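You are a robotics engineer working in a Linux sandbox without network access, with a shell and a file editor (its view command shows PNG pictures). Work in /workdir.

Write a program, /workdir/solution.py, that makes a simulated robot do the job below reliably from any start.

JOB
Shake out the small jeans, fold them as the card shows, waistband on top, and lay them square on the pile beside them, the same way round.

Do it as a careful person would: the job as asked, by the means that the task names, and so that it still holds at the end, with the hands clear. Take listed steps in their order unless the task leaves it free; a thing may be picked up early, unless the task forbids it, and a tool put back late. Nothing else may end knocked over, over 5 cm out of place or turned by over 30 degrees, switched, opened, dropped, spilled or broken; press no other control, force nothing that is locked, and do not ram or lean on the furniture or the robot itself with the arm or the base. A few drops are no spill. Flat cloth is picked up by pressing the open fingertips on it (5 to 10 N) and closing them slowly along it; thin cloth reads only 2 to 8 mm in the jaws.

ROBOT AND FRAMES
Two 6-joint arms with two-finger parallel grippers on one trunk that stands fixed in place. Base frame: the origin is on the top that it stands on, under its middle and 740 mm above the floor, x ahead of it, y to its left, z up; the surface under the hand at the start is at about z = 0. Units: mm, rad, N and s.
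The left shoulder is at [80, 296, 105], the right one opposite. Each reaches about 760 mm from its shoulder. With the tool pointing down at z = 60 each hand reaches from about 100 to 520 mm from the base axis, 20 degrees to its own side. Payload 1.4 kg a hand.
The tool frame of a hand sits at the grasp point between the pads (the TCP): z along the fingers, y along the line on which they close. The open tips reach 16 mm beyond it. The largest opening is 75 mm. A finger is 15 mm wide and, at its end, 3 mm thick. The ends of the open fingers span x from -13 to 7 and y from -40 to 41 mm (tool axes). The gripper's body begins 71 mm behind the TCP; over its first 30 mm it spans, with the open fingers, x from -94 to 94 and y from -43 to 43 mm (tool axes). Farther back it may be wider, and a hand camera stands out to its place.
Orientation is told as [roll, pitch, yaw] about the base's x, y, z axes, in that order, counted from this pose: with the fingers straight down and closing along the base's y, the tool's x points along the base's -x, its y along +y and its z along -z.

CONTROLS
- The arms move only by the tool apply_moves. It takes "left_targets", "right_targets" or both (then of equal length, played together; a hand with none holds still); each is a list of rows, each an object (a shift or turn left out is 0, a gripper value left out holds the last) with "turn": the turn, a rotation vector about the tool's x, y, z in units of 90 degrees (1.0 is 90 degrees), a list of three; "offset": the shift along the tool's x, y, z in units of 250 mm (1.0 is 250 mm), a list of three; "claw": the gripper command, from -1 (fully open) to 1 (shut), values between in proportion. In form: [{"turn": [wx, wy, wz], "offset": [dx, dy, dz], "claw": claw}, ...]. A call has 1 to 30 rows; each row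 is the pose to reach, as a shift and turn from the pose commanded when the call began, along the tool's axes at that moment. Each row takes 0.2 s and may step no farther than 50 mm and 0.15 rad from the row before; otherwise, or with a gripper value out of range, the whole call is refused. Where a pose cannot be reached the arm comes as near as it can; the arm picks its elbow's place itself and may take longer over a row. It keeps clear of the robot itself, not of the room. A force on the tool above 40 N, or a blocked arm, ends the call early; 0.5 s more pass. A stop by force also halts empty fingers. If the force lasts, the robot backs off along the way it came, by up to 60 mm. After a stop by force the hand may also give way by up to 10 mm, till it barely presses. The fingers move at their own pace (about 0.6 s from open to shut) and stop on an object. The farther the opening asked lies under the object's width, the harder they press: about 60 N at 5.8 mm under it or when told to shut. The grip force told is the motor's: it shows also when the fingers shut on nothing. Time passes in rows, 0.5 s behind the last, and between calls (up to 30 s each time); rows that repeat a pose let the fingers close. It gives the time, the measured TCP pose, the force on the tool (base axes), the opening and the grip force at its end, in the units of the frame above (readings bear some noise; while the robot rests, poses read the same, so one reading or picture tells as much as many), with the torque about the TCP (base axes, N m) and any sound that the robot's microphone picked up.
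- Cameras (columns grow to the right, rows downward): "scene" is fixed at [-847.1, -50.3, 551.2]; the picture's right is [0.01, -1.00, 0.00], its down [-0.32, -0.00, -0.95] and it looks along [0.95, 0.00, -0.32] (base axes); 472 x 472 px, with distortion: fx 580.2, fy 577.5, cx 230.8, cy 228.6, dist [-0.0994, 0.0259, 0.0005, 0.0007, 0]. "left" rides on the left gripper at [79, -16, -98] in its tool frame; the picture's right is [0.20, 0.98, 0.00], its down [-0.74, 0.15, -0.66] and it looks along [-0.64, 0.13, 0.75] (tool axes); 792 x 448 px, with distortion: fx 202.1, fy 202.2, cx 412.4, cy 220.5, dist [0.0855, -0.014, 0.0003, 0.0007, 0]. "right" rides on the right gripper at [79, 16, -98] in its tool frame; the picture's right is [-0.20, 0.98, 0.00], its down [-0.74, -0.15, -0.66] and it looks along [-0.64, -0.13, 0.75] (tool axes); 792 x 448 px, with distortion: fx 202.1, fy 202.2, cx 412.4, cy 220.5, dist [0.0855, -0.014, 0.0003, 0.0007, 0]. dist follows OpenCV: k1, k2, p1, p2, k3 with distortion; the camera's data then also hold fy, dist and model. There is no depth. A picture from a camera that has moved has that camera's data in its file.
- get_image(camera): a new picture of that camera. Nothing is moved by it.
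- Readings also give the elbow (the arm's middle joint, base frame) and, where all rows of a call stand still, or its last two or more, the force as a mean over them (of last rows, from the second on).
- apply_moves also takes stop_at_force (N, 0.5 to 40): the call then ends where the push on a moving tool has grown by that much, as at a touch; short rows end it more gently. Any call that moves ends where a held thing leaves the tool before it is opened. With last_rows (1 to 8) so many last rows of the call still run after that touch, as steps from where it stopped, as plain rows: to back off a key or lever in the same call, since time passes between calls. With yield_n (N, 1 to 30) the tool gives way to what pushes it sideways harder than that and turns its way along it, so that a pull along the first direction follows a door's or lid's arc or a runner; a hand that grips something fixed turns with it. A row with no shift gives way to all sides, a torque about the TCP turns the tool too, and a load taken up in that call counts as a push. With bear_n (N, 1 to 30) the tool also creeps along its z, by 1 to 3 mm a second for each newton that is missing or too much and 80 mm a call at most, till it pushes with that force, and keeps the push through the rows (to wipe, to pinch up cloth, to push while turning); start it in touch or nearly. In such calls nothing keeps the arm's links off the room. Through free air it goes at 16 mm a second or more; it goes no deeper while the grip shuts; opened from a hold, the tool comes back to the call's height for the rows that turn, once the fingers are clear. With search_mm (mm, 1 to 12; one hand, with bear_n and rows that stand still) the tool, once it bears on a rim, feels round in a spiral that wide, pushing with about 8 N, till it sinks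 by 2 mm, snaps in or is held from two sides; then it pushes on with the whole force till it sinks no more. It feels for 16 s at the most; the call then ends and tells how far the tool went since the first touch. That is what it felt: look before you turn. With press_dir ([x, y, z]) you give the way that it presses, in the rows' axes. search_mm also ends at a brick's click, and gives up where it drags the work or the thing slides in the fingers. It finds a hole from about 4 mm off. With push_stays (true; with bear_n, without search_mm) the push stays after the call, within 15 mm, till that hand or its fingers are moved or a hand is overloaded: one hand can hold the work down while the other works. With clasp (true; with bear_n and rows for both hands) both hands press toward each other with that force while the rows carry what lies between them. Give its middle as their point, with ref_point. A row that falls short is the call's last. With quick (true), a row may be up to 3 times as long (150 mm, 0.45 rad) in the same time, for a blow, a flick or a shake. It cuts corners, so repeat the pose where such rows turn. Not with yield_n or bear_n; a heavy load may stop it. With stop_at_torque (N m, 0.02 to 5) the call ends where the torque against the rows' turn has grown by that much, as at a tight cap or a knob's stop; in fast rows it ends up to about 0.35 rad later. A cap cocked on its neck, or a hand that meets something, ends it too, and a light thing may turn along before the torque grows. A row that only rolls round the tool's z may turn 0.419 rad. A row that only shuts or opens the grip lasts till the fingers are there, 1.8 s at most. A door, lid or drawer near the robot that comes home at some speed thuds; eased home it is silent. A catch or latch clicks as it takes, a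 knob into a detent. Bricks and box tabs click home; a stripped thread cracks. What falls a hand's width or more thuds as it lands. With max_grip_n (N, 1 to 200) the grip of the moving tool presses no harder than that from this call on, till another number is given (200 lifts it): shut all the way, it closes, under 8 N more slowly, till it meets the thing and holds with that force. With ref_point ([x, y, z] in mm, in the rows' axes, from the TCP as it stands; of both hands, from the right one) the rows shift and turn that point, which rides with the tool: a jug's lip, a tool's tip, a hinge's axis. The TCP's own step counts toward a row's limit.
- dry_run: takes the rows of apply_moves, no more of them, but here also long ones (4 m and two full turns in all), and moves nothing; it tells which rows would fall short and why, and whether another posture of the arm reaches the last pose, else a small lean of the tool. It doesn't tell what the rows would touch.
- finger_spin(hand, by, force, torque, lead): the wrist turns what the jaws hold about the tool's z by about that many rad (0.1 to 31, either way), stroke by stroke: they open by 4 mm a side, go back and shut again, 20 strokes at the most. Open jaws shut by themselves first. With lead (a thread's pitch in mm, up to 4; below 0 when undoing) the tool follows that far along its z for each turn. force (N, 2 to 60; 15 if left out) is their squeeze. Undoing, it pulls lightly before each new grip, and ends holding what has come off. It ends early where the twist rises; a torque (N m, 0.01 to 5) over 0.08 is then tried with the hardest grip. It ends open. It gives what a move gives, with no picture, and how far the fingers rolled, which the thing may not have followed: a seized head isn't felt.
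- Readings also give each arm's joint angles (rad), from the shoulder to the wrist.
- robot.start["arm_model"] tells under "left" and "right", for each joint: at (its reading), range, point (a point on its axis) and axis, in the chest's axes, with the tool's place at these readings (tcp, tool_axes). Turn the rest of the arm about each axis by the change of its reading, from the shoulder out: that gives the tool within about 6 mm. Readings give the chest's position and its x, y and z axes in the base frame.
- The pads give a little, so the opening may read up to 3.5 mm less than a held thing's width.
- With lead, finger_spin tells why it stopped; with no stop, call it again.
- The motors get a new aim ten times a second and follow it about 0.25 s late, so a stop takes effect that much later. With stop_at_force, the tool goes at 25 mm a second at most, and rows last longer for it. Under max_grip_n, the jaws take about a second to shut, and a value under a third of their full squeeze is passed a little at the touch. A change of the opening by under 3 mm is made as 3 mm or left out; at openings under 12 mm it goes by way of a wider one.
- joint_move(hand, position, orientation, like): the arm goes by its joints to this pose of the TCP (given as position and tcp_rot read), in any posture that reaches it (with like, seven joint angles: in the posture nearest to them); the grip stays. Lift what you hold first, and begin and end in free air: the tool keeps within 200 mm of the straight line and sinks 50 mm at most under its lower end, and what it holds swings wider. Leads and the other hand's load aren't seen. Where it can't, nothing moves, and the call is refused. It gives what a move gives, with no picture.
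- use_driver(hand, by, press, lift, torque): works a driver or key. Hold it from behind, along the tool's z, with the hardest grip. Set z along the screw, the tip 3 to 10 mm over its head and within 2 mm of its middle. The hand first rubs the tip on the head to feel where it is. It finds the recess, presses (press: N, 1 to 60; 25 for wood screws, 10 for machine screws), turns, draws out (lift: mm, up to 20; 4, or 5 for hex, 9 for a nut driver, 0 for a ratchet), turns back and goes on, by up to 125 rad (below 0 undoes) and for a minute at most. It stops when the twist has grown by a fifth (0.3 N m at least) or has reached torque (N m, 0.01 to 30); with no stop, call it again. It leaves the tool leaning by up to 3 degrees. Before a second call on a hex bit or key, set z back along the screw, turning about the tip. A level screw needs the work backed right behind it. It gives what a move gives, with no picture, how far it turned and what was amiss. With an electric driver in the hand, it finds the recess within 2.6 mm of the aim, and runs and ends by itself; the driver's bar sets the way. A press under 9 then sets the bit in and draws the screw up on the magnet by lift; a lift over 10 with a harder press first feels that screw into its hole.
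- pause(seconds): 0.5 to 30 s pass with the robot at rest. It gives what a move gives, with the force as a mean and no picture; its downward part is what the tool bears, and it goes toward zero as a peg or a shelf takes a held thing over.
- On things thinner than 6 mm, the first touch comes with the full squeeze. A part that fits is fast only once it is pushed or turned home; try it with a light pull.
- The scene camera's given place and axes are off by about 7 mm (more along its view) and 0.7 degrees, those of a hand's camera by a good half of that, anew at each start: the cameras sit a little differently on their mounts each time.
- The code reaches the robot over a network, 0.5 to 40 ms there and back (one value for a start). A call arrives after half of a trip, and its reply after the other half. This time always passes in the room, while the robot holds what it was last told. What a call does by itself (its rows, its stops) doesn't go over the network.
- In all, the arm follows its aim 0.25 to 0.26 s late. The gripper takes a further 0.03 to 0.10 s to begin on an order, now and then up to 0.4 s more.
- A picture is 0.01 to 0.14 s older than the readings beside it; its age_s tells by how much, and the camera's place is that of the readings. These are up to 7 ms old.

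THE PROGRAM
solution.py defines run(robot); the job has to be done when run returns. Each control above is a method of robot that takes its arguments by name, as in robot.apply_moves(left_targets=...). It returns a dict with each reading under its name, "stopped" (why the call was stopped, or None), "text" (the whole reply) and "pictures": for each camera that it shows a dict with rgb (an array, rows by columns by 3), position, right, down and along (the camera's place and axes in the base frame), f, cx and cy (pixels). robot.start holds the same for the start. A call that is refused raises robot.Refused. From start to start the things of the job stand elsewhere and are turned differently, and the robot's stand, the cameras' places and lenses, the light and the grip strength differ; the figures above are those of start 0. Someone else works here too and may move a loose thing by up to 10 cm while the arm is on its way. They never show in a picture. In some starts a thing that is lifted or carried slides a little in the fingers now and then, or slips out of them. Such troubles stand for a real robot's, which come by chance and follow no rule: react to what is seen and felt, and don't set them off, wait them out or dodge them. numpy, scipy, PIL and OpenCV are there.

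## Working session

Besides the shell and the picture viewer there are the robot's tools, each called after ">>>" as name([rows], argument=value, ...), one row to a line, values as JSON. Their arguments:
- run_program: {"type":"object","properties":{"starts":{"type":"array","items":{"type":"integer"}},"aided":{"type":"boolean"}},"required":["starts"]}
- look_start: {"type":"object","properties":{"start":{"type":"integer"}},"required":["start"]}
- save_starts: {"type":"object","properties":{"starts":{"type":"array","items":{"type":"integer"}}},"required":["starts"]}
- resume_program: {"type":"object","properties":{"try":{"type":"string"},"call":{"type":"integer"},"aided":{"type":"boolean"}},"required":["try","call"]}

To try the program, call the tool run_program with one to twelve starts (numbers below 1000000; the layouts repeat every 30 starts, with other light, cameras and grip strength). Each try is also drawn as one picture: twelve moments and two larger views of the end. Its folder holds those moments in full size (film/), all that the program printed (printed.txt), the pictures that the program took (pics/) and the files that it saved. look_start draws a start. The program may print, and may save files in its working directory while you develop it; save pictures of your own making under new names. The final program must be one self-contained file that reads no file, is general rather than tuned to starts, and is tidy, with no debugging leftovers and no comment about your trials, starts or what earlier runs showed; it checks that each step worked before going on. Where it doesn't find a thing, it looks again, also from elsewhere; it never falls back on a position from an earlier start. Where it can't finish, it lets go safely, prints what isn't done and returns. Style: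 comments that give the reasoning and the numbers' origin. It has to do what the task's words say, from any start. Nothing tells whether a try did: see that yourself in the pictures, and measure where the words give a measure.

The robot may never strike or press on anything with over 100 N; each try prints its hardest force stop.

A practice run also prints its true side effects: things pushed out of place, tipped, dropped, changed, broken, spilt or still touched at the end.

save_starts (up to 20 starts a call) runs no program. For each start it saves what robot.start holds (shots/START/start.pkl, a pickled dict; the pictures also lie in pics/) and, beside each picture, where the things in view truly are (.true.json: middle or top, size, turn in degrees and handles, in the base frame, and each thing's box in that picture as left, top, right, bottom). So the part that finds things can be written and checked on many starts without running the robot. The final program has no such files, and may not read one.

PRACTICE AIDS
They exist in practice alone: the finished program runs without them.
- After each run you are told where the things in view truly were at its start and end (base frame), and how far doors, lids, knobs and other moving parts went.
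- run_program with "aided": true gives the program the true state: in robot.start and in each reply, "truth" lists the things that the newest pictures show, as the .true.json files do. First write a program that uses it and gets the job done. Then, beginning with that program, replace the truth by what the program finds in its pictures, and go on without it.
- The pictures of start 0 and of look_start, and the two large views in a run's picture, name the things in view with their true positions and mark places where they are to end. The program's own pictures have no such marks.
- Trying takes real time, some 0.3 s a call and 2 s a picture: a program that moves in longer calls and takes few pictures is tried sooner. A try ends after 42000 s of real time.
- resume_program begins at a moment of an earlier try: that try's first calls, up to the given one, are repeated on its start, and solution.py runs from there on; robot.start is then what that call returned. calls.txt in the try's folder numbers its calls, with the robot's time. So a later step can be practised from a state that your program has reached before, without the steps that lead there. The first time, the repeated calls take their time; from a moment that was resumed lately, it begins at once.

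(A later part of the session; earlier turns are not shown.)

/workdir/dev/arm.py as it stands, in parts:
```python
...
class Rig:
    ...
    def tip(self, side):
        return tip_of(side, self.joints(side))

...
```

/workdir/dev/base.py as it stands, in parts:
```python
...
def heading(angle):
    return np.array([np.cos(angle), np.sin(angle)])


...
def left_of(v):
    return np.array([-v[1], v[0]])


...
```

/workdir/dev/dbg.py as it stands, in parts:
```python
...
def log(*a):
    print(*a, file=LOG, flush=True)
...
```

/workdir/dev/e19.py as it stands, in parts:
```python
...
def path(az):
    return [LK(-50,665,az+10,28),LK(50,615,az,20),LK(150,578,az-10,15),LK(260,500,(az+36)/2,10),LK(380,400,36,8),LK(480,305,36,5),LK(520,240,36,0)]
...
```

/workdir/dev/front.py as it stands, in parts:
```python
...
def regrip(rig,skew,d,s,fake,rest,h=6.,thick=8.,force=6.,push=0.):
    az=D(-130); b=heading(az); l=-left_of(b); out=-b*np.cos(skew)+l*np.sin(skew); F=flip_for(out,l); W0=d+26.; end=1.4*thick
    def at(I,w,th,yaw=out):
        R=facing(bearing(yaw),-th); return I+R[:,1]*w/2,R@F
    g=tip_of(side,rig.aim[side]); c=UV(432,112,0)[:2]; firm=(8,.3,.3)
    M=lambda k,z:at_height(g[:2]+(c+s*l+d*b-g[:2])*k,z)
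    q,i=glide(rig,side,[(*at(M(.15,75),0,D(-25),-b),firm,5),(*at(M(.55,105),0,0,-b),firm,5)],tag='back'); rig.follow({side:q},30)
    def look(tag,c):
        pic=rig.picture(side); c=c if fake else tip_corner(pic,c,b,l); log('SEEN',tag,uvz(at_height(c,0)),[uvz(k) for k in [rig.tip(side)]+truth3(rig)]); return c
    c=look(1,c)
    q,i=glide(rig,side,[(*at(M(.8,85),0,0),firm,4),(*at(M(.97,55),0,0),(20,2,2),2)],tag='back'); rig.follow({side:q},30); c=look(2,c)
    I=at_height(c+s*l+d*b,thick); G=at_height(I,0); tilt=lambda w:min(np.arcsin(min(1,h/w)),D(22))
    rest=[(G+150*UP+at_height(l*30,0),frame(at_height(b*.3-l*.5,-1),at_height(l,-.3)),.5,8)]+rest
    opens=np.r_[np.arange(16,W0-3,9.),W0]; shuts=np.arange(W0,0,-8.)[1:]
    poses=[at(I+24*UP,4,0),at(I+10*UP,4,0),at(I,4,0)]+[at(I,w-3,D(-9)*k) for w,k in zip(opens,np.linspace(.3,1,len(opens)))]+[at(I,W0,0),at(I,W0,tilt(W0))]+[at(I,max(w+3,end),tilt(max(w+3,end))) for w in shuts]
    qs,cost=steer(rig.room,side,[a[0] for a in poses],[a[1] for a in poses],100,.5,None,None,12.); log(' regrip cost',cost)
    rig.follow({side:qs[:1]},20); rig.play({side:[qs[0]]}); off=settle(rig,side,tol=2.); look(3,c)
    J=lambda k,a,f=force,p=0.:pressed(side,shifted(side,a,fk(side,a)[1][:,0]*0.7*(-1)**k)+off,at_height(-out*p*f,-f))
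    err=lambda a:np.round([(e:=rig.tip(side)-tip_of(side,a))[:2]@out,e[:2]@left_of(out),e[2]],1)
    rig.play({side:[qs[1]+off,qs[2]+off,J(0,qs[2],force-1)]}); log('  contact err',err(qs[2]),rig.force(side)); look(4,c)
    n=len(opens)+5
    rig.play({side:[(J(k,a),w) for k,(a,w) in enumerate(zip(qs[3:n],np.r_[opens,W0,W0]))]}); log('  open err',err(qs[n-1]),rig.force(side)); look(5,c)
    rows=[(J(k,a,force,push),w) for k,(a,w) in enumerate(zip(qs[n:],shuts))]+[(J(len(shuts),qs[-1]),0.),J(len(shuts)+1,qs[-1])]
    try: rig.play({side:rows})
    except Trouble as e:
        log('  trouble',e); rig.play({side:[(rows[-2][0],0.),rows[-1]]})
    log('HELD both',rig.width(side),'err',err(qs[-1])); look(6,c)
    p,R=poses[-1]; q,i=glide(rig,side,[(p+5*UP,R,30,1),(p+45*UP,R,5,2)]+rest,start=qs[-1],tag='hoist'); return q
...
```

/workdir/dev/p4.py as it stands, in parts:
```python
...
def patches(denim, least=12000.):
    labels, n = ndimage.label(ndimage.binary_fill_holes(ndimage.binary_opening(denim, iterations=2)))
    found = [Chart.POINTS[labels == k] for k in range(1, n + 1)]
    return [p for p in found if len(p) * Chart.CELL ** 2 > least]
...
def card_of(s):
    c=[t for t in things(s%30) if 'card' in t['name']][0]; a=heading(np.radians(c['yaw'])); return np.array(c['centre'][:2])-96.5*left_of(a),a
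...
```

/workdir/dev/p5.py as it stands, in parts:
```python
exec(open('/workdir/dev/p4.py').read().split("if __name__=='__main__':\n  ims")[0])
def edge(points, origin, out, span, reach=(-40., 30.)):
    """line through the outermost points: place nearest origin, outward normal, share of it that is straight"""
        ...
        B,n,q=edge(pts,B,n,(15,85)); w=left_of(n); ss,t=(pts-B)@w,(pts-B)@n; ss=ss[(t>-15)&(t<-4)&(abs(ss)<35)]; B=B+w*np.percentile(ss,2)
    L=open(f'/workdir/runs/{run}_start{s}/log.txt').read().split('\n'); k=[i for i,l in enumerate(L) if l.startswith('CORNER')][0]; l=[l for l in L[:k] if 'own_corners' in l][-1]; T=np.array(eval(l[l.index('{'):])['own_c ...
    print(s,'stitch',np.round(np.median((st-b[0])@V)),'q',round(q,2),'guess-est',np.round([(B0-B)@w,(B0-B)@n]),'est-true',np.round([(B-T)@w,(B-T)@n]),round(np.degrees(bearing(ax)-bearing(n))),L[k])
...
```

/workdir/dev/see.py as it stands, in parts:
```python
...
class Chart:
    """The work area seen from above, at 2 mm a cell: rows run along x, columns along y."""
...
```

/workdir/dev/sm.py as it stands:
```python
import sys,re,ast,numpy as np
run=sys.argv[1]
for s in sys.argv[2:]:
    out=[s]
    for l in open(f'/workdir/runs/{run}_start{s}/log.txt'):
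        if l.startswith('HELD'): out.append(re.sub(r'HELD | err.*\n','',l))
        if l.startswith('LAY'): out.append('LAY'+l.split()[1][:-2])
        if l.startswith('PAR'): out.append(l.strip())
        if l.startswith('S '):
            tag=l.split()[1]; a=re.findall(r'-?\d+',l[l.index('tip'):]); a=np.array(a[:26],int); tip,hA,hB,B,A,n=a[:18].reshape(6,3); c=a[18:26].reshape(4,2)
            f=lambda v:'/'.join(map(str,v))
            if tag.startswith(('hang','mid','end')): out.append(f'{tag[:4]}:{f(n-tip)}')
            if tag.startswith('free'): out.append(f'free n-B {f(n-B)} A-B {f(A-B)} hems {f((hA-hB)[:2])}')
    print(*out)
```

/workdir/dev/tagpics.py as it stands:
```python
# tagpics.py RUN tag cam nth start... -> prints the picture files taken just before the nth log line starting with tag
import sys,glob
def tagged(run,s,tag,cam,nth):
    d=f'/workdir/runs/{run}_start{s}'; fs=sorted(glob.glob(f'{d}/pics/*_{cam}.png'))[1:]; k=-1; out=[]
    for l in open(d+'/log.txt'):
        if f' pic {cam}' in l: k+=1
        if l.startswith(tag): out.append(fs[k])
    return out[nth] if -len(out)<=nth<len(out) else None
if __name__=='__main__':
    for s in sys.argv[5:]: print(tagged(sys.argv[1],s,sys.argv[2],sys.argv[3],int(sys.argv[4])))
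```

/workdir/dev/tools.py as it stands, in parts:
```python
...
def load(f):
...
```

View /workdir/tmp/a.png

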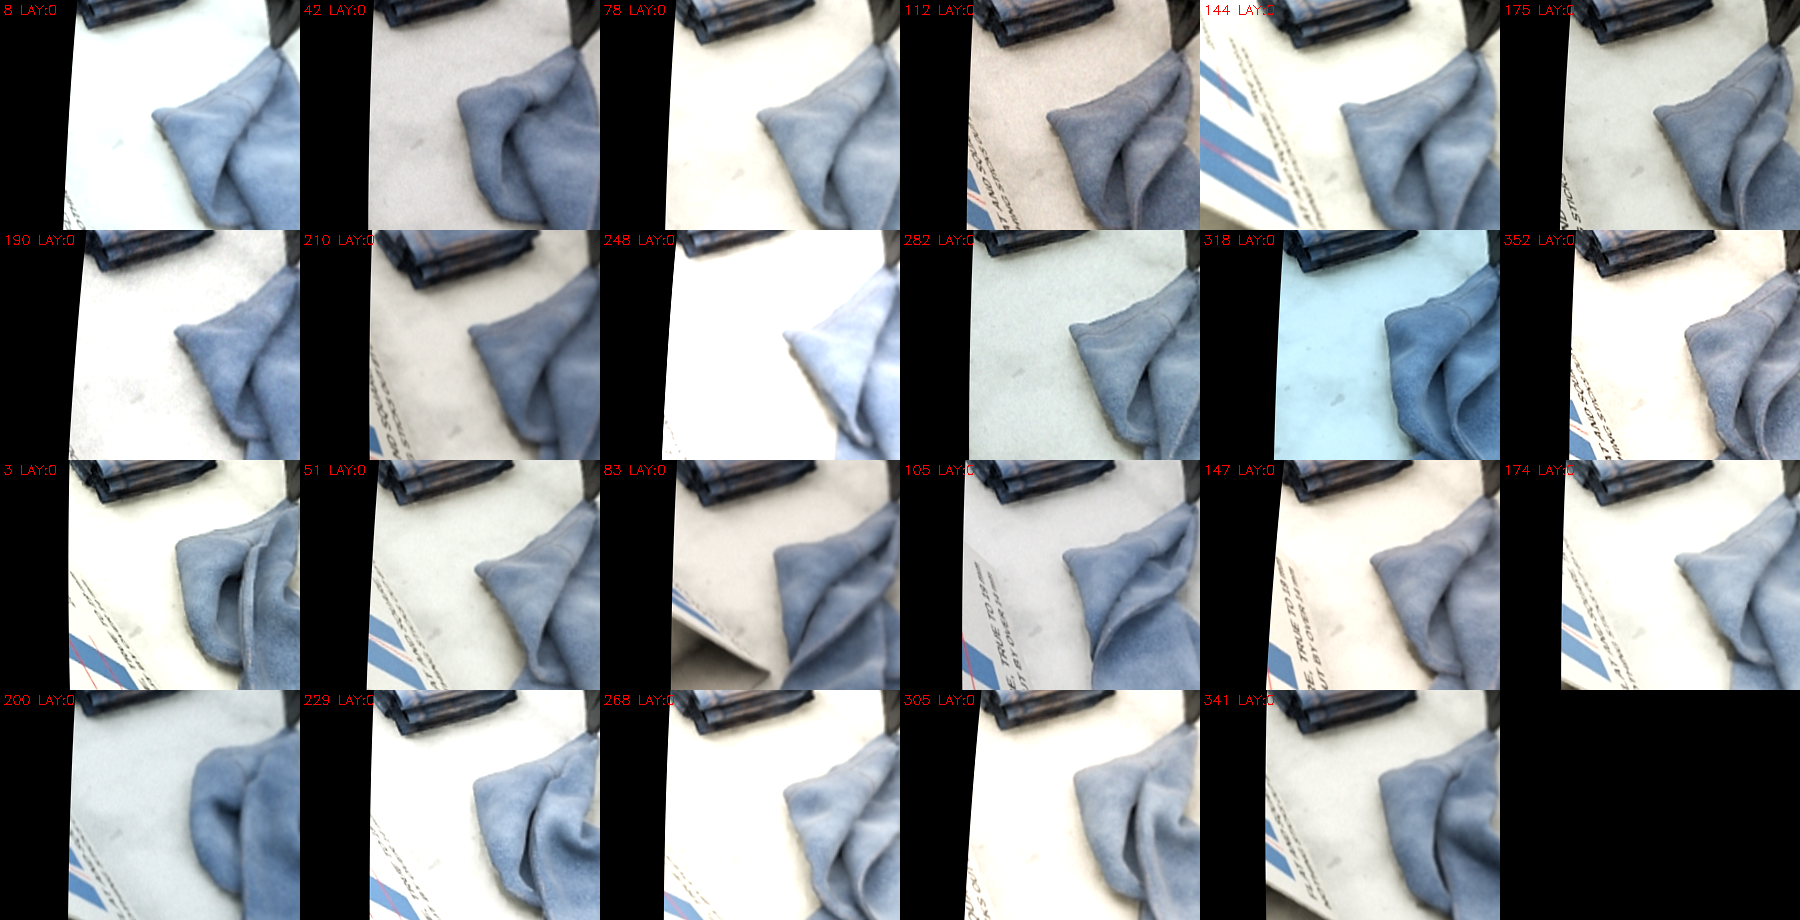

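```bash
cd /workdir; cat > dev/p6.py <<'E'
exec(open('/workdir/dev/p5.py').read().split("if __name__=='__main__':\n  ims")[0])
sys.path.insert(0,'/workdir/dev'); from tagpics import tagged
R=[]
for run,s in SETS:
    f=tagged(run,s,'LAY','left',0)
    if f is None: continue
    L=open(f'/workdir/runs/{run}_start{s}/log.txt').read().split('\n'); l=[l for l in L if l.startswith('LAY')][0]; d=float(l.split()[1]); tip,B,A,N=np.array(eval(l[l.index('[['):l.index(']]')+2]))
    ch=Chart(load(f),9.); fo,a=card_of(s); m=ch.denim&((Chart.POINTS-fo)@left_of(a)<10)
    P=min(patches(m),key=lambda p:np.linalg.norm(p.mean(0)-350*U)); P=np.c_[P@U,P@V]; P=P[P[:,0]>330]
    far=P@heading(np.radians(50)); c=P[far>far.max()-2].mean(0); r=np.linalg.norm(P-c,axis=1); ang=((r<55)&(r>20)).sum()*4/(np.pi*(55**2-20**2))*360
    S={int(l.split()[1]):np.array(eval('['+l[l.index('['):].replace('] [[','],[')[:-1]+']')) for l in L if l.startswith('SEEN')}
    h=[l for l in L if l.startswith('HELD both')][0].split()[2]
    R.append((d,s,'ang',round(ang),'dist',round(np.linalg.norm(c-tip[:2])),'c-A',(c-A[:2]).round().tolist(),'| d2',L[0].split()[2],'seen1-A',(S[1][0]-S[1][3])[:2].tolist(),'seen2-A',(S[2][0]-S[2][3])[:2].tolist(),'A moves',[int(S[k][3][1]-A[1]) for k in (1,2,4)],'A-tip',(S[6][3]-S[6][1]).tolist(),'B-tip',(S[6][2]-S[6][1]).tolist(),h))
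for r in sorted(R): print(*r)
E
python3 dev/p6.py | tr -d ','
```

```text
148.0 200 ang 173 dist 177 c-A [41.0 42.0] | d2 22 seen1-A [55 72] seen2-A [45 71] A moves [-1 0 0] A-tip [-30 -56 -4] B-tip [6 4 7] 6.5
174.0 3 ang 130 dist 194 c-A [20.0 21.0] | d2 17 seen1-A [38 36] seen2-A [31 48] A moves [1 6 12] A-tip [-12 -35 -5] B-tip [12 0 1] 7.0
176.0 341 ang 137 dist 196 c-A [17.0 23.0] | d2 26 seen1-A [40 38] seen2-A [35 56] A moves [1 3 6] A-tip [-18 -30 -4] B-tip [11 4 10] 6.8
180.0 42 ang 126 dist 195 c-A [18.0 17.0] | d2 18 seen1-A [32 32] seen2-A [29 37] A moves [-1 0 1] A-tip [-12 -27 -3] B-tip [10 -1 1] 4.8
183.0 305 ang 131 dist 202 c-A [10.0 21.0] | d2 26 seen1-A [38 30] seen2-A [35 35] A moves [1 6 7] A-tip [-20 -11 -2] B-tip [8 1 10] 8.1
187.0 318 ang 131 dist 189 c-A [19.0 8.0] | d2 23 seen1-A [31 28] seen2-A [28 38] A moves [0 0 1] A-tip [-13 -23 -2] B-tip [12 6 17] 8.6
193.0 229 ang 135 dist 209 c-A [4.0 14.0] | d2 22 seen1-A [30 26] seen2-A [29 35] A moves [1 5 6] A-tip [-17 -19 -6] B-tip [9 3 3] 8.2
199.0 83 ang 122 dist 205 c-A [2.0 3.0] | d2 17 seen1-A [18 20] seen2-A [9 37] A moves [-1 -1 0] A-tip [5 -28 -4] B-tip [6 1 4] 4.4
203.0 268 ang 127 dist 207 c-A [-4.0 7.0] | d2 26 seen1-A [22 19] seen2-A [19 17] A moves [0 0 0] A-tip [0 -2 -10] B-tip [10 3 7] 8.8
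205.0 352 ang 117 dist 202 c-A [4.0 2.0] | d2 23 seen1-A [20 20] seen2-A [11 20] A moves [0 0 -1] A-tip [4 -6 -8] B-tip [11 7 7] 6.8
213.0 147 ang 96 dist 215 c-A [6.0 -1.0] | d2 22 seen1-A [11 9] seen2-A [4 13] A moves [0 1 2] A-tip [11 -6 -6] B-tip [9 0 -2] 6.2
219.0 78 ang 75 dist 213 c-A [0.0 -6.0] | d2 18 seen1-A [7 17] seen2-A [7 11] A moves [5 27 39] A-tip [5 3 5] B-tip [15 7 20] 6.7
219.0 105 ang 92 dist 220 c-A [5.0 -4.0] | d2 17 seen1-A [9 15] seen2-A [-2 16] A moves [4 19 34] A-tip [18 6 2] B-tip [8 0 -1] 6.7
219.0 144 ang 93 dist 224 c-A [-0.0 7.0] | d2 23 seen1-A [8 19] seen2-A [5 13] A moves [4 25 37] A-tip [9 10 -2] B-tip [15 3 15] 8.4
221.0 174 ang 86 dist 208 c-A [-7.0 -10.0] | d2 22 seen1-A [4 11] seen2-A [5 10] A moves [15 28 42] A-tip [15 9 7] B-tip [18 8 18] 7.6
221.0 210 ang 100 dist 218 c-A [5.0 -6.0] | d2 18 seen1-A [5 11] seen2-A [5 10] A moves [6 23 36] A-tip [10 7 6] B-tip [10 4 9] 7.3
221.0 282 ang 83 dist 218 c-A [8.0 -6.0] | d2 23 seen1-A [5 15] seen2-A [7 11] A moves [7 20 27] A-tip [10 8 14] B-tip [8 2 5] 5.5
222.0 8 ang 73 dist 220 c-A [6.0 -2.0] | d2 18 seen1-A [4 15] seen2-A [3 11] A moves [5 22 37] A-tip [14 5 7] B-tip [10 0 3] 5.3
222.0 190 ang 93 dist 217 c-A [10.0 -8.0] | d2 18 seen1-A [7 12] seen2-A [4 10] A moves [7 18 36] A-tip [12 9 8] B-tip [8 3 11] 7.8
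223.0 51 ang 77 dist 222 c-A [6.0 -4.0] | d2 17 seen1-A [10 15] seen2-A [1 12] A moves [5 21 46] A-tip [15 4 0] B-tip [6 0 5] 8.6
224.0 112 ang 76 dist 228 c-A [-1.0 0.0] | d2 23 seen1-A [3 13] seen2-A [7 12] A moves [4 24 40] A-tip [3 4 1] B-tip [11 2 -3] 8.2
224.0 248 ang 76 dist 206 c-A [-9.0 -14.0] | d2 18 seen1-A [7 14] seen2-A [1 3] A moves [10 22 26] A-tip [17 8 12] B-tip [12 4 14] 6.3
227.0 175 ang 72 dist 214 c-A [8.0 -7.0] | d2 23 seen1-A [4 15] seen2-A [7 10] A moves [5 21 34] A-tip [8 10 20] B-tip [13 5 10] 6.6
```

```bash
cd /workdir; cd dev; B=-26,560,150 Z=8 K=4 S=0.7 python3 pv.py 024 "S mid:0:left,S mid:1:left" L 8 112 144 175 190 210 248 282; python3 sm.py 024 8 112 144 175 190 210 248 282 | cut -c1-260; grep -h "^S hang\|^S mid" ../runs/024_start{8,112,190,210,282,248}/log.txt | tr -d ',' | cut -c1-110
```

```text
8 PAR 17 18 0 6.9 B 2.6 LAY222 both 5.3 hang:30/72/-15 mid:-13/81/-38 end:12/36/-31 hang:-1/81/-21 mid:-26/79/-32 end:9/30/-31 free n-B 15/36/-34 A-B -8/-9/-9 hems -37/-14 all 11.2
112 PAR 17 23 0 6.3 B 2.6 LAY224 both 8.2 hang:64/27/-23 mid:51/75/-43 end:22/74/-27 hang:-16/99/-33 mid:6/91/-43 end:20/46/-30 free n-B 24/30/-27 A-B 3/-11/-2 hems -48/18 all 7.9
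144 PAR 21 23 0 6.1 B 4.8 LAY219 both 8.4 hang:-24/90/-33 mid:34/62/-63 end:48/75/-28 hang:-84/50/-39 mid:21/68/-63 end:46/66/-30 free n-B 47/70/-40 A-B 17/-14/-30 hems -55/-42 all 8.8
175 PAR 25 23 0 6.2 B 4.0 LAY227 both 6.6 hang:66/25/-5 mid:63/51/-35 end:9/69/-32 hang:69/17/-6 mid:61/51/-36 end:9/61/-31 free n-B 16/84/-27 A-B 6/-30/-1 hems -27/41 all 10.4
190 PAR 17 18 35 6.5 B 3.0 LAY222 both 7.8 hang:68/42/-18 mid:69/46/-47 end:28/47/-30 hang:35/80/-24 mid:42/71/-44 end:15/46/-33 free n-B 22/46/-42 A-B -11/-2/-18 hems -48/15 all 7.0
210 PAR 21 18 35 7.0 B 2.9 LAY221 both 7.3 hang:28/87/-14 mid:29/78/-53 end:20/53/-29 hang:-39/70/-46 mid:-15/77/-49 end:17/41/-28 free n-B 18/34/-30 A-B -11/-8/-7 hems -48/31 all 6.2
248 PAR 25 18 35 7.2 B 3.1 LAY224 both 6.3 hang:51/-39/-40 mid:58/42/-56 end:42/75/-19 hang:61/1/-35 mid:45/58/-55 end:41/73/-22 free n-B 48/84/-24 A-B -12/-9/-8 hems -24/9 all 11.0
282 PAR 17 23 35 7.1 B 3.0 LAY221 both 5.5 hang:58/-4/-28 mid:63/46/-39 end:6/54/-27 hang:-64/1/-64 mid:12/87/-23 end:4/39/-29 free n-B 0/56/-38 A-B -1/-22/7 hems -23/33
S hang55 tip [-60 18 641] [[-98 86 18] [-94 -38 8] [-71 6 642] [-69 -1 642] [-30 90 626]] [[-121 50] [-91 -49]
S mid tip [511 2 244] [[16 -43 11] [64 -70 10] [511 3 255] [509 -2 258] [498 83 206]] [[16 -43] [470 -74] [514
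S hang85 tip [-61 22 636] [[-66 28 12] [-42 -68 8] [-71 14 636] [-65 8 637] [-62 103 615]] [[-93 -36] [-36 -76
S mid tip [517 2 245] [[27 -80 8] [64 -66 5] [516 4 255] [513 0 260] [491 81 213]] [[27 -80] [485 -57] [515 74
S hang85 tip [-56 17 650] [[-31 4 14] [-96 -47 30] [-71 27 647] [-67 22 637] [8 44 627]] [[-103 18] [-88 -63] 
S mid tip [518 1 244] [[64 -61 8] [145 -38 14] [517 8 250] [515 -1 245] [569 76 201]] [[64 -61] [504 -103] [56
S hang55 tip [-56 14 650] [[-30 0 13] [7 -42 30] [-72 24 646] [-70 18 638] [-72 113 617]] [[-89 -5] [19 -57] [
S mid tip [511 3 242] [[9 -39 8] [57 -57 19] [510 10 246] [508 2 244] [517 94 199]] [[9 -39] [509 -17] [524 91
S hang55 tip [-60 20 638] [[-29 5 5] [-120 -29 15] [-67 12 634] [-69 6 636] [8 62 620]] [[-131 -5] [-119 -47] 
S mid tip [518 1 247] [[32 55 15] [58 -80 15] [517 -5 256] [513 -6 261] [587 47 200]] [[49 -92] [587 23] [583 
S hang85 tip [-61 19 638] [[-61 16 3] [-74 -54 13] [-66 18 632] [-63 13 634] [-26 99 614]] [[-104 7] [-69 -72]
S mid tip [515 0 245] [[18 -59 12] [66 -75 14] [514 -4 254] [511 -6 259] [557 71 201]] [[18 -59] [455 -92] [56
S hang85 tip [-57 17 642] [[-44 -5 8] [-55 -62 20] [-60 19 641] [-59 15 641] [-29 104 628]] [[-88 -29] [-40 -7
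S mid tip [517 -1 243] [[27 -29 8] [65 -72 17] [515 -2 252] [513 -2 253] [546 77 190]] [[64 -73] [461 -107] [5
S hang55 tip [-55 13 652] [[-55 -18 19] [-8 -35 23] [-58 12 651] [-59 9 652] [-94 83 606]] [[-63 -42] [13 -39]
S mid tip [515 1 244] [[36 -30 9] [84 -61 8] [512 1 253] [509 1 255] [500 78 195]] [[36 -30] [457 -115] [516 7
S hang85 tip [-59 20 637] [[-33 9 5] [-56 -63 20] [-66 13 635] [-55 4 631] [-1 16 609]] [[-102 -7] [-43 -80] [
S mid tip [515 2 244] [[18 -54 13] [50 -79 16] [515 1 252] [512 -11 257] [578 48 205]] [[18 -54] [579 27] [574
S hang55 tip [-57 21 638] [[4 14 12] [22 -30 20] [-67 12 634] [-60 -1 630] [-121 22 574]] [[-120 31] [-31 -48]
S mid tip [514 4 246] [[24 -33 17] [47 -66 15] [515 5 252] [512 -9 258] [526 91 223]] [[47 -71] [515 -20] [540
S hang55 tip [-61 22 635] [[-10 18 12] [-103 -34 9] [-66 2 634] [-68 -1 641] [-10 -17 595]] [[-118 -17] [-101 
S mid tip [512 3 243] [[31 -41 11] [63 -77 19] [512 -5 259] [508 -1 266] [570 45 187]] [[63 -82] [459 -91] [56
S hang85 tip [-58 18 642] [[-62 23 17] [-71 -43 12] [-57 7 641] [-57 3 649] [3 19 607]] [[-108 -18] [-62 -58] 
S mid tip [515 2 242] [[32 -56 19] [57 -64 11] [515 -6 257] [512 -1 264] [560 60 187]] [[32 -56] [490 -53] [55
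```

View /workdir/tmp/a.png

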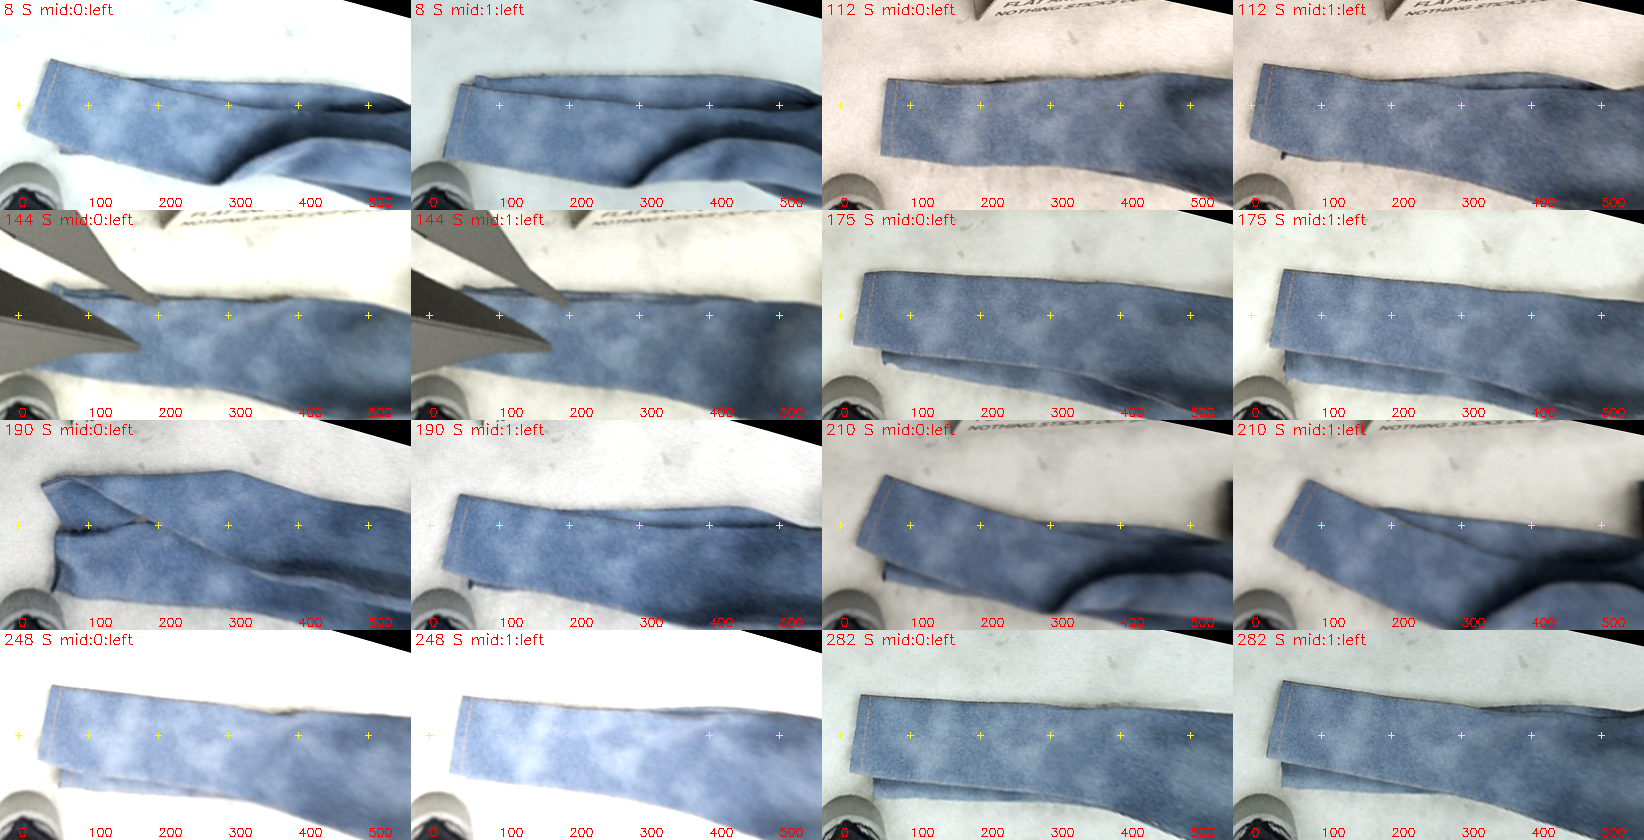

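```bash
cd /workdir; for s in 51 105 147 174 229 83; do grep -h "^S " runs/025_start$s/log.txt | tail -4 | tr -d ',' | cut -c1-170; done; cd dev; WH=420,300 S=1.1 K=4 python3 zoom.py 025 "S mid:2:left:350/0/100,S land:2:left:330/0/60,S end:2:left:330/0/40,S free:0:left:330/0/40" 105 147 51
```

```text
S mid tip [517 16 242] [[37 -42 24] [69 -65 15] [513 20 242] [510 46 235] [524 106 180]] [[62 -75] [528 6] [520 110] [65 56]] 249.0 3.9
S land tip [240 79 84] [[37 -42 24] [68 -64 15] [237 80 77] [240 98 57] [325 128 68]] [[62 -75] [415 -97] [462 50] [65 56]] 88.0 3.5
S end3 tip [240 -9 44] [[37 -42 24] [68 -64 15] [238 -7 36] [238 8 18] [271 95 29]] [[62 -75] [431 -103] [467 43] [65 56]] 56.0 3.5
S free tip [125 36 411] [[37 -42 24] [68 -64 15] [231 11 33] [231 16 12] [275 104 33]] [[62 -75] [431 -103] [464 47] [65 56]] 51.0 13.7
S mid tip [519 16 246] [[45 -57 10] [80 -46 10] [519 21 248] [516 19 263] [548 106 214]] [[45 -57] [472 -63] [555 102] [63 39]] 267.0 4.5
S land tip [241 52 76] [[45 -58 9] [80 -46 10] [238 56 69] [225 51 70] [254 123 15]] [[45 -58] [431 -86] [465 70] [66 44]] 79.0 4.5
S end1 tip [240 -14 44] [[45 -58 9] [80 -46 10] [237 -10 36] [225 -14 37] [239 89 19]] [[45 -58] [441 -87] [462 67] [67 44]] 49.0 4.5
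S free tip [49 -54 297] [[45 -57 9] [80 -46 10] [229 6 26] [221 -14 19] [241 101 13]] [[45 -57] [439 -87] [463 66] [66 44]] 48.0 13.4
S mid tip [519 16 247] [[52 -35 14] [85 -70 16] [519 19 253] [514 42 259] [542 108 207]] [[79 -81] [485 -48] [536 114] [81 63]] 272.0 4.2
S land tip [243 26 79] [[53 -35 14] [85 -70 16] [236 29 72] [224 37 51] [260 114 19]] [[79 -81] [438 -90] [469 58] [81 63]] 81.0 4.2
S end2 tip [241 -33 46] [[53 -35 14] [85 -70 16] [237 -29 38] [224 -15 24] [241 76 22]] [[79 -81] [442 -90] [461 59] [81 63]] 61.0 4.2
S free tip [163 -47 363] [[52 -35 14] [85 -70 16] [226 1 27] [219 -1 14] [249 102 17]] [[79 -81] [441 -90] [463 59] [81 63]] 54.0 14.3
S mid tip [517 16 238] [[36 -19 8] [86 -64 16] [515 1 257] [511 12 253] [568 78 209]] [[84 -69] [448 -106] [565 86] [67 84]] 257.0 7.3
S land tip [238 76 84] [[36 -19 8] [86 -64 15] [223 64 89] [229 69 81] [246 116 15]] [[36 -19] [419 -105] [467 43] [67 84]] 94.0 7.3
S end3 tip [241 -11 41] [[36 -19 8] [86 -64 16] [226 -21 48] [232 -17 40] [238 76 26]] [[36 -19] [424 -107] [463 42] [67 84]] 59.0 7.3
S free tip [72 -16 323] [[36 -19 8] [86 -64 16] [223 -5 46] [234 -16 30] [237 91 18]] [[36 -19] [424 -107] [466 42] [67 84]] 60.0 14.3
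S mid tip [518 15 242] [[48 -39 10] [129 -2 2] [517 18 246] [493 50 225] [508 116 210]] [[64 60] [48 -39] [512 -13] [502 122]] 258.0 6.3
S land tip [241 51 74] [[47 -38 10] [129 -2 2] [240 52 69] [258 58 27] [275 114 24]] [[47 -38] [412 -102] [457 83] [64 60]] 79.0 6.1
S end1 tip [241 -14 43] [[47 -38 10] [129 -2 2] [242 -12 37] [256 21 21] [262 94 19]] [[47 -38] [416 -104] [449 83] [64 60]] 61.0 6.1
S free tip [399 -70 192] [[47 -38 10] [129 -2 2] [234 8 29] [255 33 15] [267 108 26]] [[47 -38] [416 -103] [450 83] [64 60]] 56.0 14.1
S mid tip [518 15 243] [[102 -90 11] [141 60 5] [517 14 247] [511 56 246] [575 79 183]] [[102 -90] [480 -56] [573 95] [86 68]] 271.0 4.0
S land tip [249 54 95] [[102 -90 11] [141 60 5] [244 56 95] [234 81 62] [315 124 87]] [[102 -90] [440 -88] [462 97] [86 68]] 100.0 4.0
S end0 tip [241 -15 43] [[102 -90 11] [141 60 5] [236 -12 44] [228 17 16] [266 83 62]] [[102 -90] [449 -90] [452 97] [86 68]] 65.0 4.0
S free tip [512 -56 360] [[101 -90 11] [141 60 5] [234 -9 30] [226 19 10] [267 83 62]] [[101 -90] [448 -89] [455 97] [86 68]] 64.0 14.1
```

View /workdir/tmp/a.png

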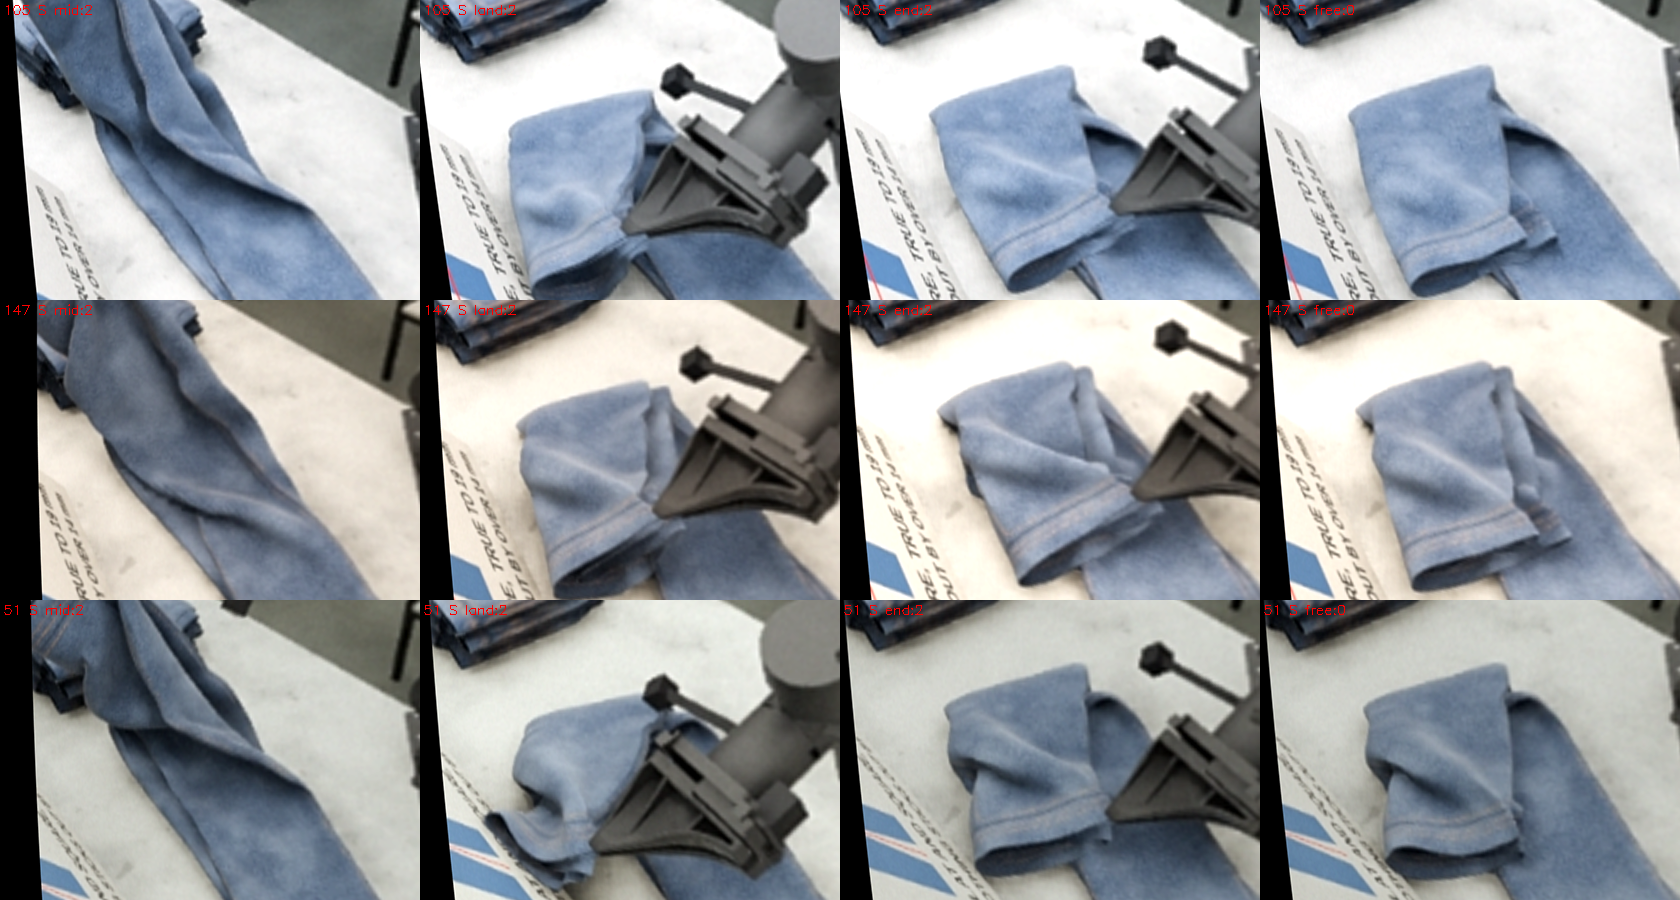

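```bash
cd /workdir; cat > dev/p7.py <<'E'
import re,numpy as np,glob
for d in sorted(glob.glob('/workdir/runs/02[245]_*')):
    L=open(d+'/log.txt').read().split('\n'); lay=[l for l in L if l.startswith('LAY')]
    if not lay or float(lay[0].split()[1])<210: continue
    out=[d[14:],L[0][:14] if L[0].startswith('PAR') else '',[l.split()[2] for l in L if l.startswith(('HELD B','HELD both'))]]
    S={int(l.split()[1]):np.array(eval('['+l[l.index('['):].replace('] [[','],[')[:-1]+']')) for l in L if l.startswith('SEEN')}
    out+=['A@4',(S[4][3]-S[4][1]).tolist(),'B@4',(S[4][2]-S[4][1]).tolist(),'B@5-A',(S[5][2]-S[5][3]).tolist()]
    for l in [l for l in L if l.startswith(('S hang','S mid'))][:4]:
        a=np.array(re.findall(r'-?\d+',l[l.index('tip'):])[:18],int).reshape(6,3); out.append('%d/%d:%s'%(np.linalg.norm(a[3]-a[0]),np.linalg.norm(a[4]-a[3]),l.split()[-1]))
    print(*out)
E
python3 dev/p7.py | tr -d ",'"
```

```text
022_start210  [3.1 7.1] A@4 [17 20 6] B@4 [13 3 8] B@5-A [-7 -14 2] 15/9:6.6 15/9:6.6 16/9:6.6 15/8:6.6
022_start318  [3.6 5.5] A@4 [0 18 8] B@4 [13 3 9] B@5-A [15 -17 1] 5/15:5.2 13/14:5.2 6/14:5.1 14/13:5.1
022_start352  [4.0 6.4] A@4 [6 27 4] B@4 [14 5 9] B@5-A [5 -19 3] 15/15:6.0 13/15:6.0 15/15:6.0 13/15:6.0
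022_start42  [4.0 6.8] A@4 [9 23 -1] B@4 [14 1 13] B@5-A [3 -13 14] 26/10:6.5 24/10:6.5 28/9:6.5 25/9:6.5
022_start78  [5.4 7.8] A@4 [14 27 4] B@4 [14 2 17] B@5-A [-4 -19 9] 6/4:7.8 18/4:7.2 11/2:5.1 18/3:5.1
022_start8  [4.0 8.6] A@4 [8 24 1] B@4 [11 1 13] B@5-A [1 -14 16] 31/10:7.3 25/10:6.9 24/11:6.9 25/10:6.9
024_start112 PAR 17 23 0 [2.6 8.2] A@4 [8 21 -5] B@4 [13 5 -4] B@5-A [4 -17 1] 18/11:4.6 9/10:4.6 19/10:4.3 8/8:4.3
024_start144 PAR 21 23 0 [4.8 8.4] A@4 [6 18 -9] B@4 [15 3 7] B@5-A [7 -11 13] 10/25:8.2 14/27:8.2 7/27:8.2 13/27:8.0
024_start175 PAR 25 23 0 [4.0 6.6] A@4 [6 26 9] B@4 [12 3 10] B@5-A [3 -20 0] 7/16:6.2 13/13:6.2 11/15:6.2 14/14:6.1
024_start190 PAR 17 18 35 [3.0 7.8] A@4 [10 26 -5] B@4 [8 3 -3] B@5-A [-5 -18 7] 11/6:7.0 10/6:7.3 7/6:5.1 9/6:5.1
024_start210 PAR 21 18 35 [2.9 7.3] A@4 [8 19 -6] B@4 [8 4 1] B@5-A [-3 -10 6] 3/4:7.0 9/2:6.9 3/3:6.2 9/3:6.2
024_start248 PAR 25 18 35 [3.1 6.3] A@4 [17 17 6] B@4 [14 1 10] B@5-A [-8 -15 3] 20/7:6.1 17/9:5.9 11/8:5.2 17/9:5.2
024_start282 PAR 17 23 35 [3.0 5.5] A@4 [10 18 3] B@4 [8 2 -2] B@5-A [-3 -17 1] 10/14:5.0 8/13:5.0 14/15:4.8 6/15:4.7
024_start78 PAR 25 18 0 [3.8 6.7] A@4 [8 18 -6] B@4 [15 2 8] B@5-A [4 -8 15] 11/16:6.6 18/17:6.6 9/14:6.6 17/16:6.4
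024_start8 PAR 17 18 0 [2.6 5.3] A@4 [14 18 1] B@4 [12 1 1] B@5-A [-5 -17 1] 16/7:5.0 11/6:5.0 12/8:5.0 10/7:5.0
025_start105 PAR 18 17 35 [3.5 6.7] A@4 [19 14 -4] B@4 [9 2 -1] B@5-A [-13 -14 2] 19/12:4.8 5/14:4.8 5/14:4.5 5/15:4.5
025_start147 PAR 18 22 35 [3.1 6.2] A@4 [9 5 -10] B@4 [10 2 -2] B@5-A [0 -3 6] 19/15:4.2 6/21:4.2 7/23:4.2 6/24:4.2
025_start174 PAR 18 22 35 [4.2 7.6] A@4 [12 24 -5] B@4 [16 3 8] B@5-A [1 -13 14] 9/9:7.6 24/9:7.3 23/10:7.3 24/12:7.3
025_start51 PAR 18 17 35 [2.7 8.6] A@4 [14 30 1] B@4 [9 3 -3] B@5-A [-7 -28 7] 14/15:7.0 4/17:6.6 5/26:3.9 5/27:3.9
```

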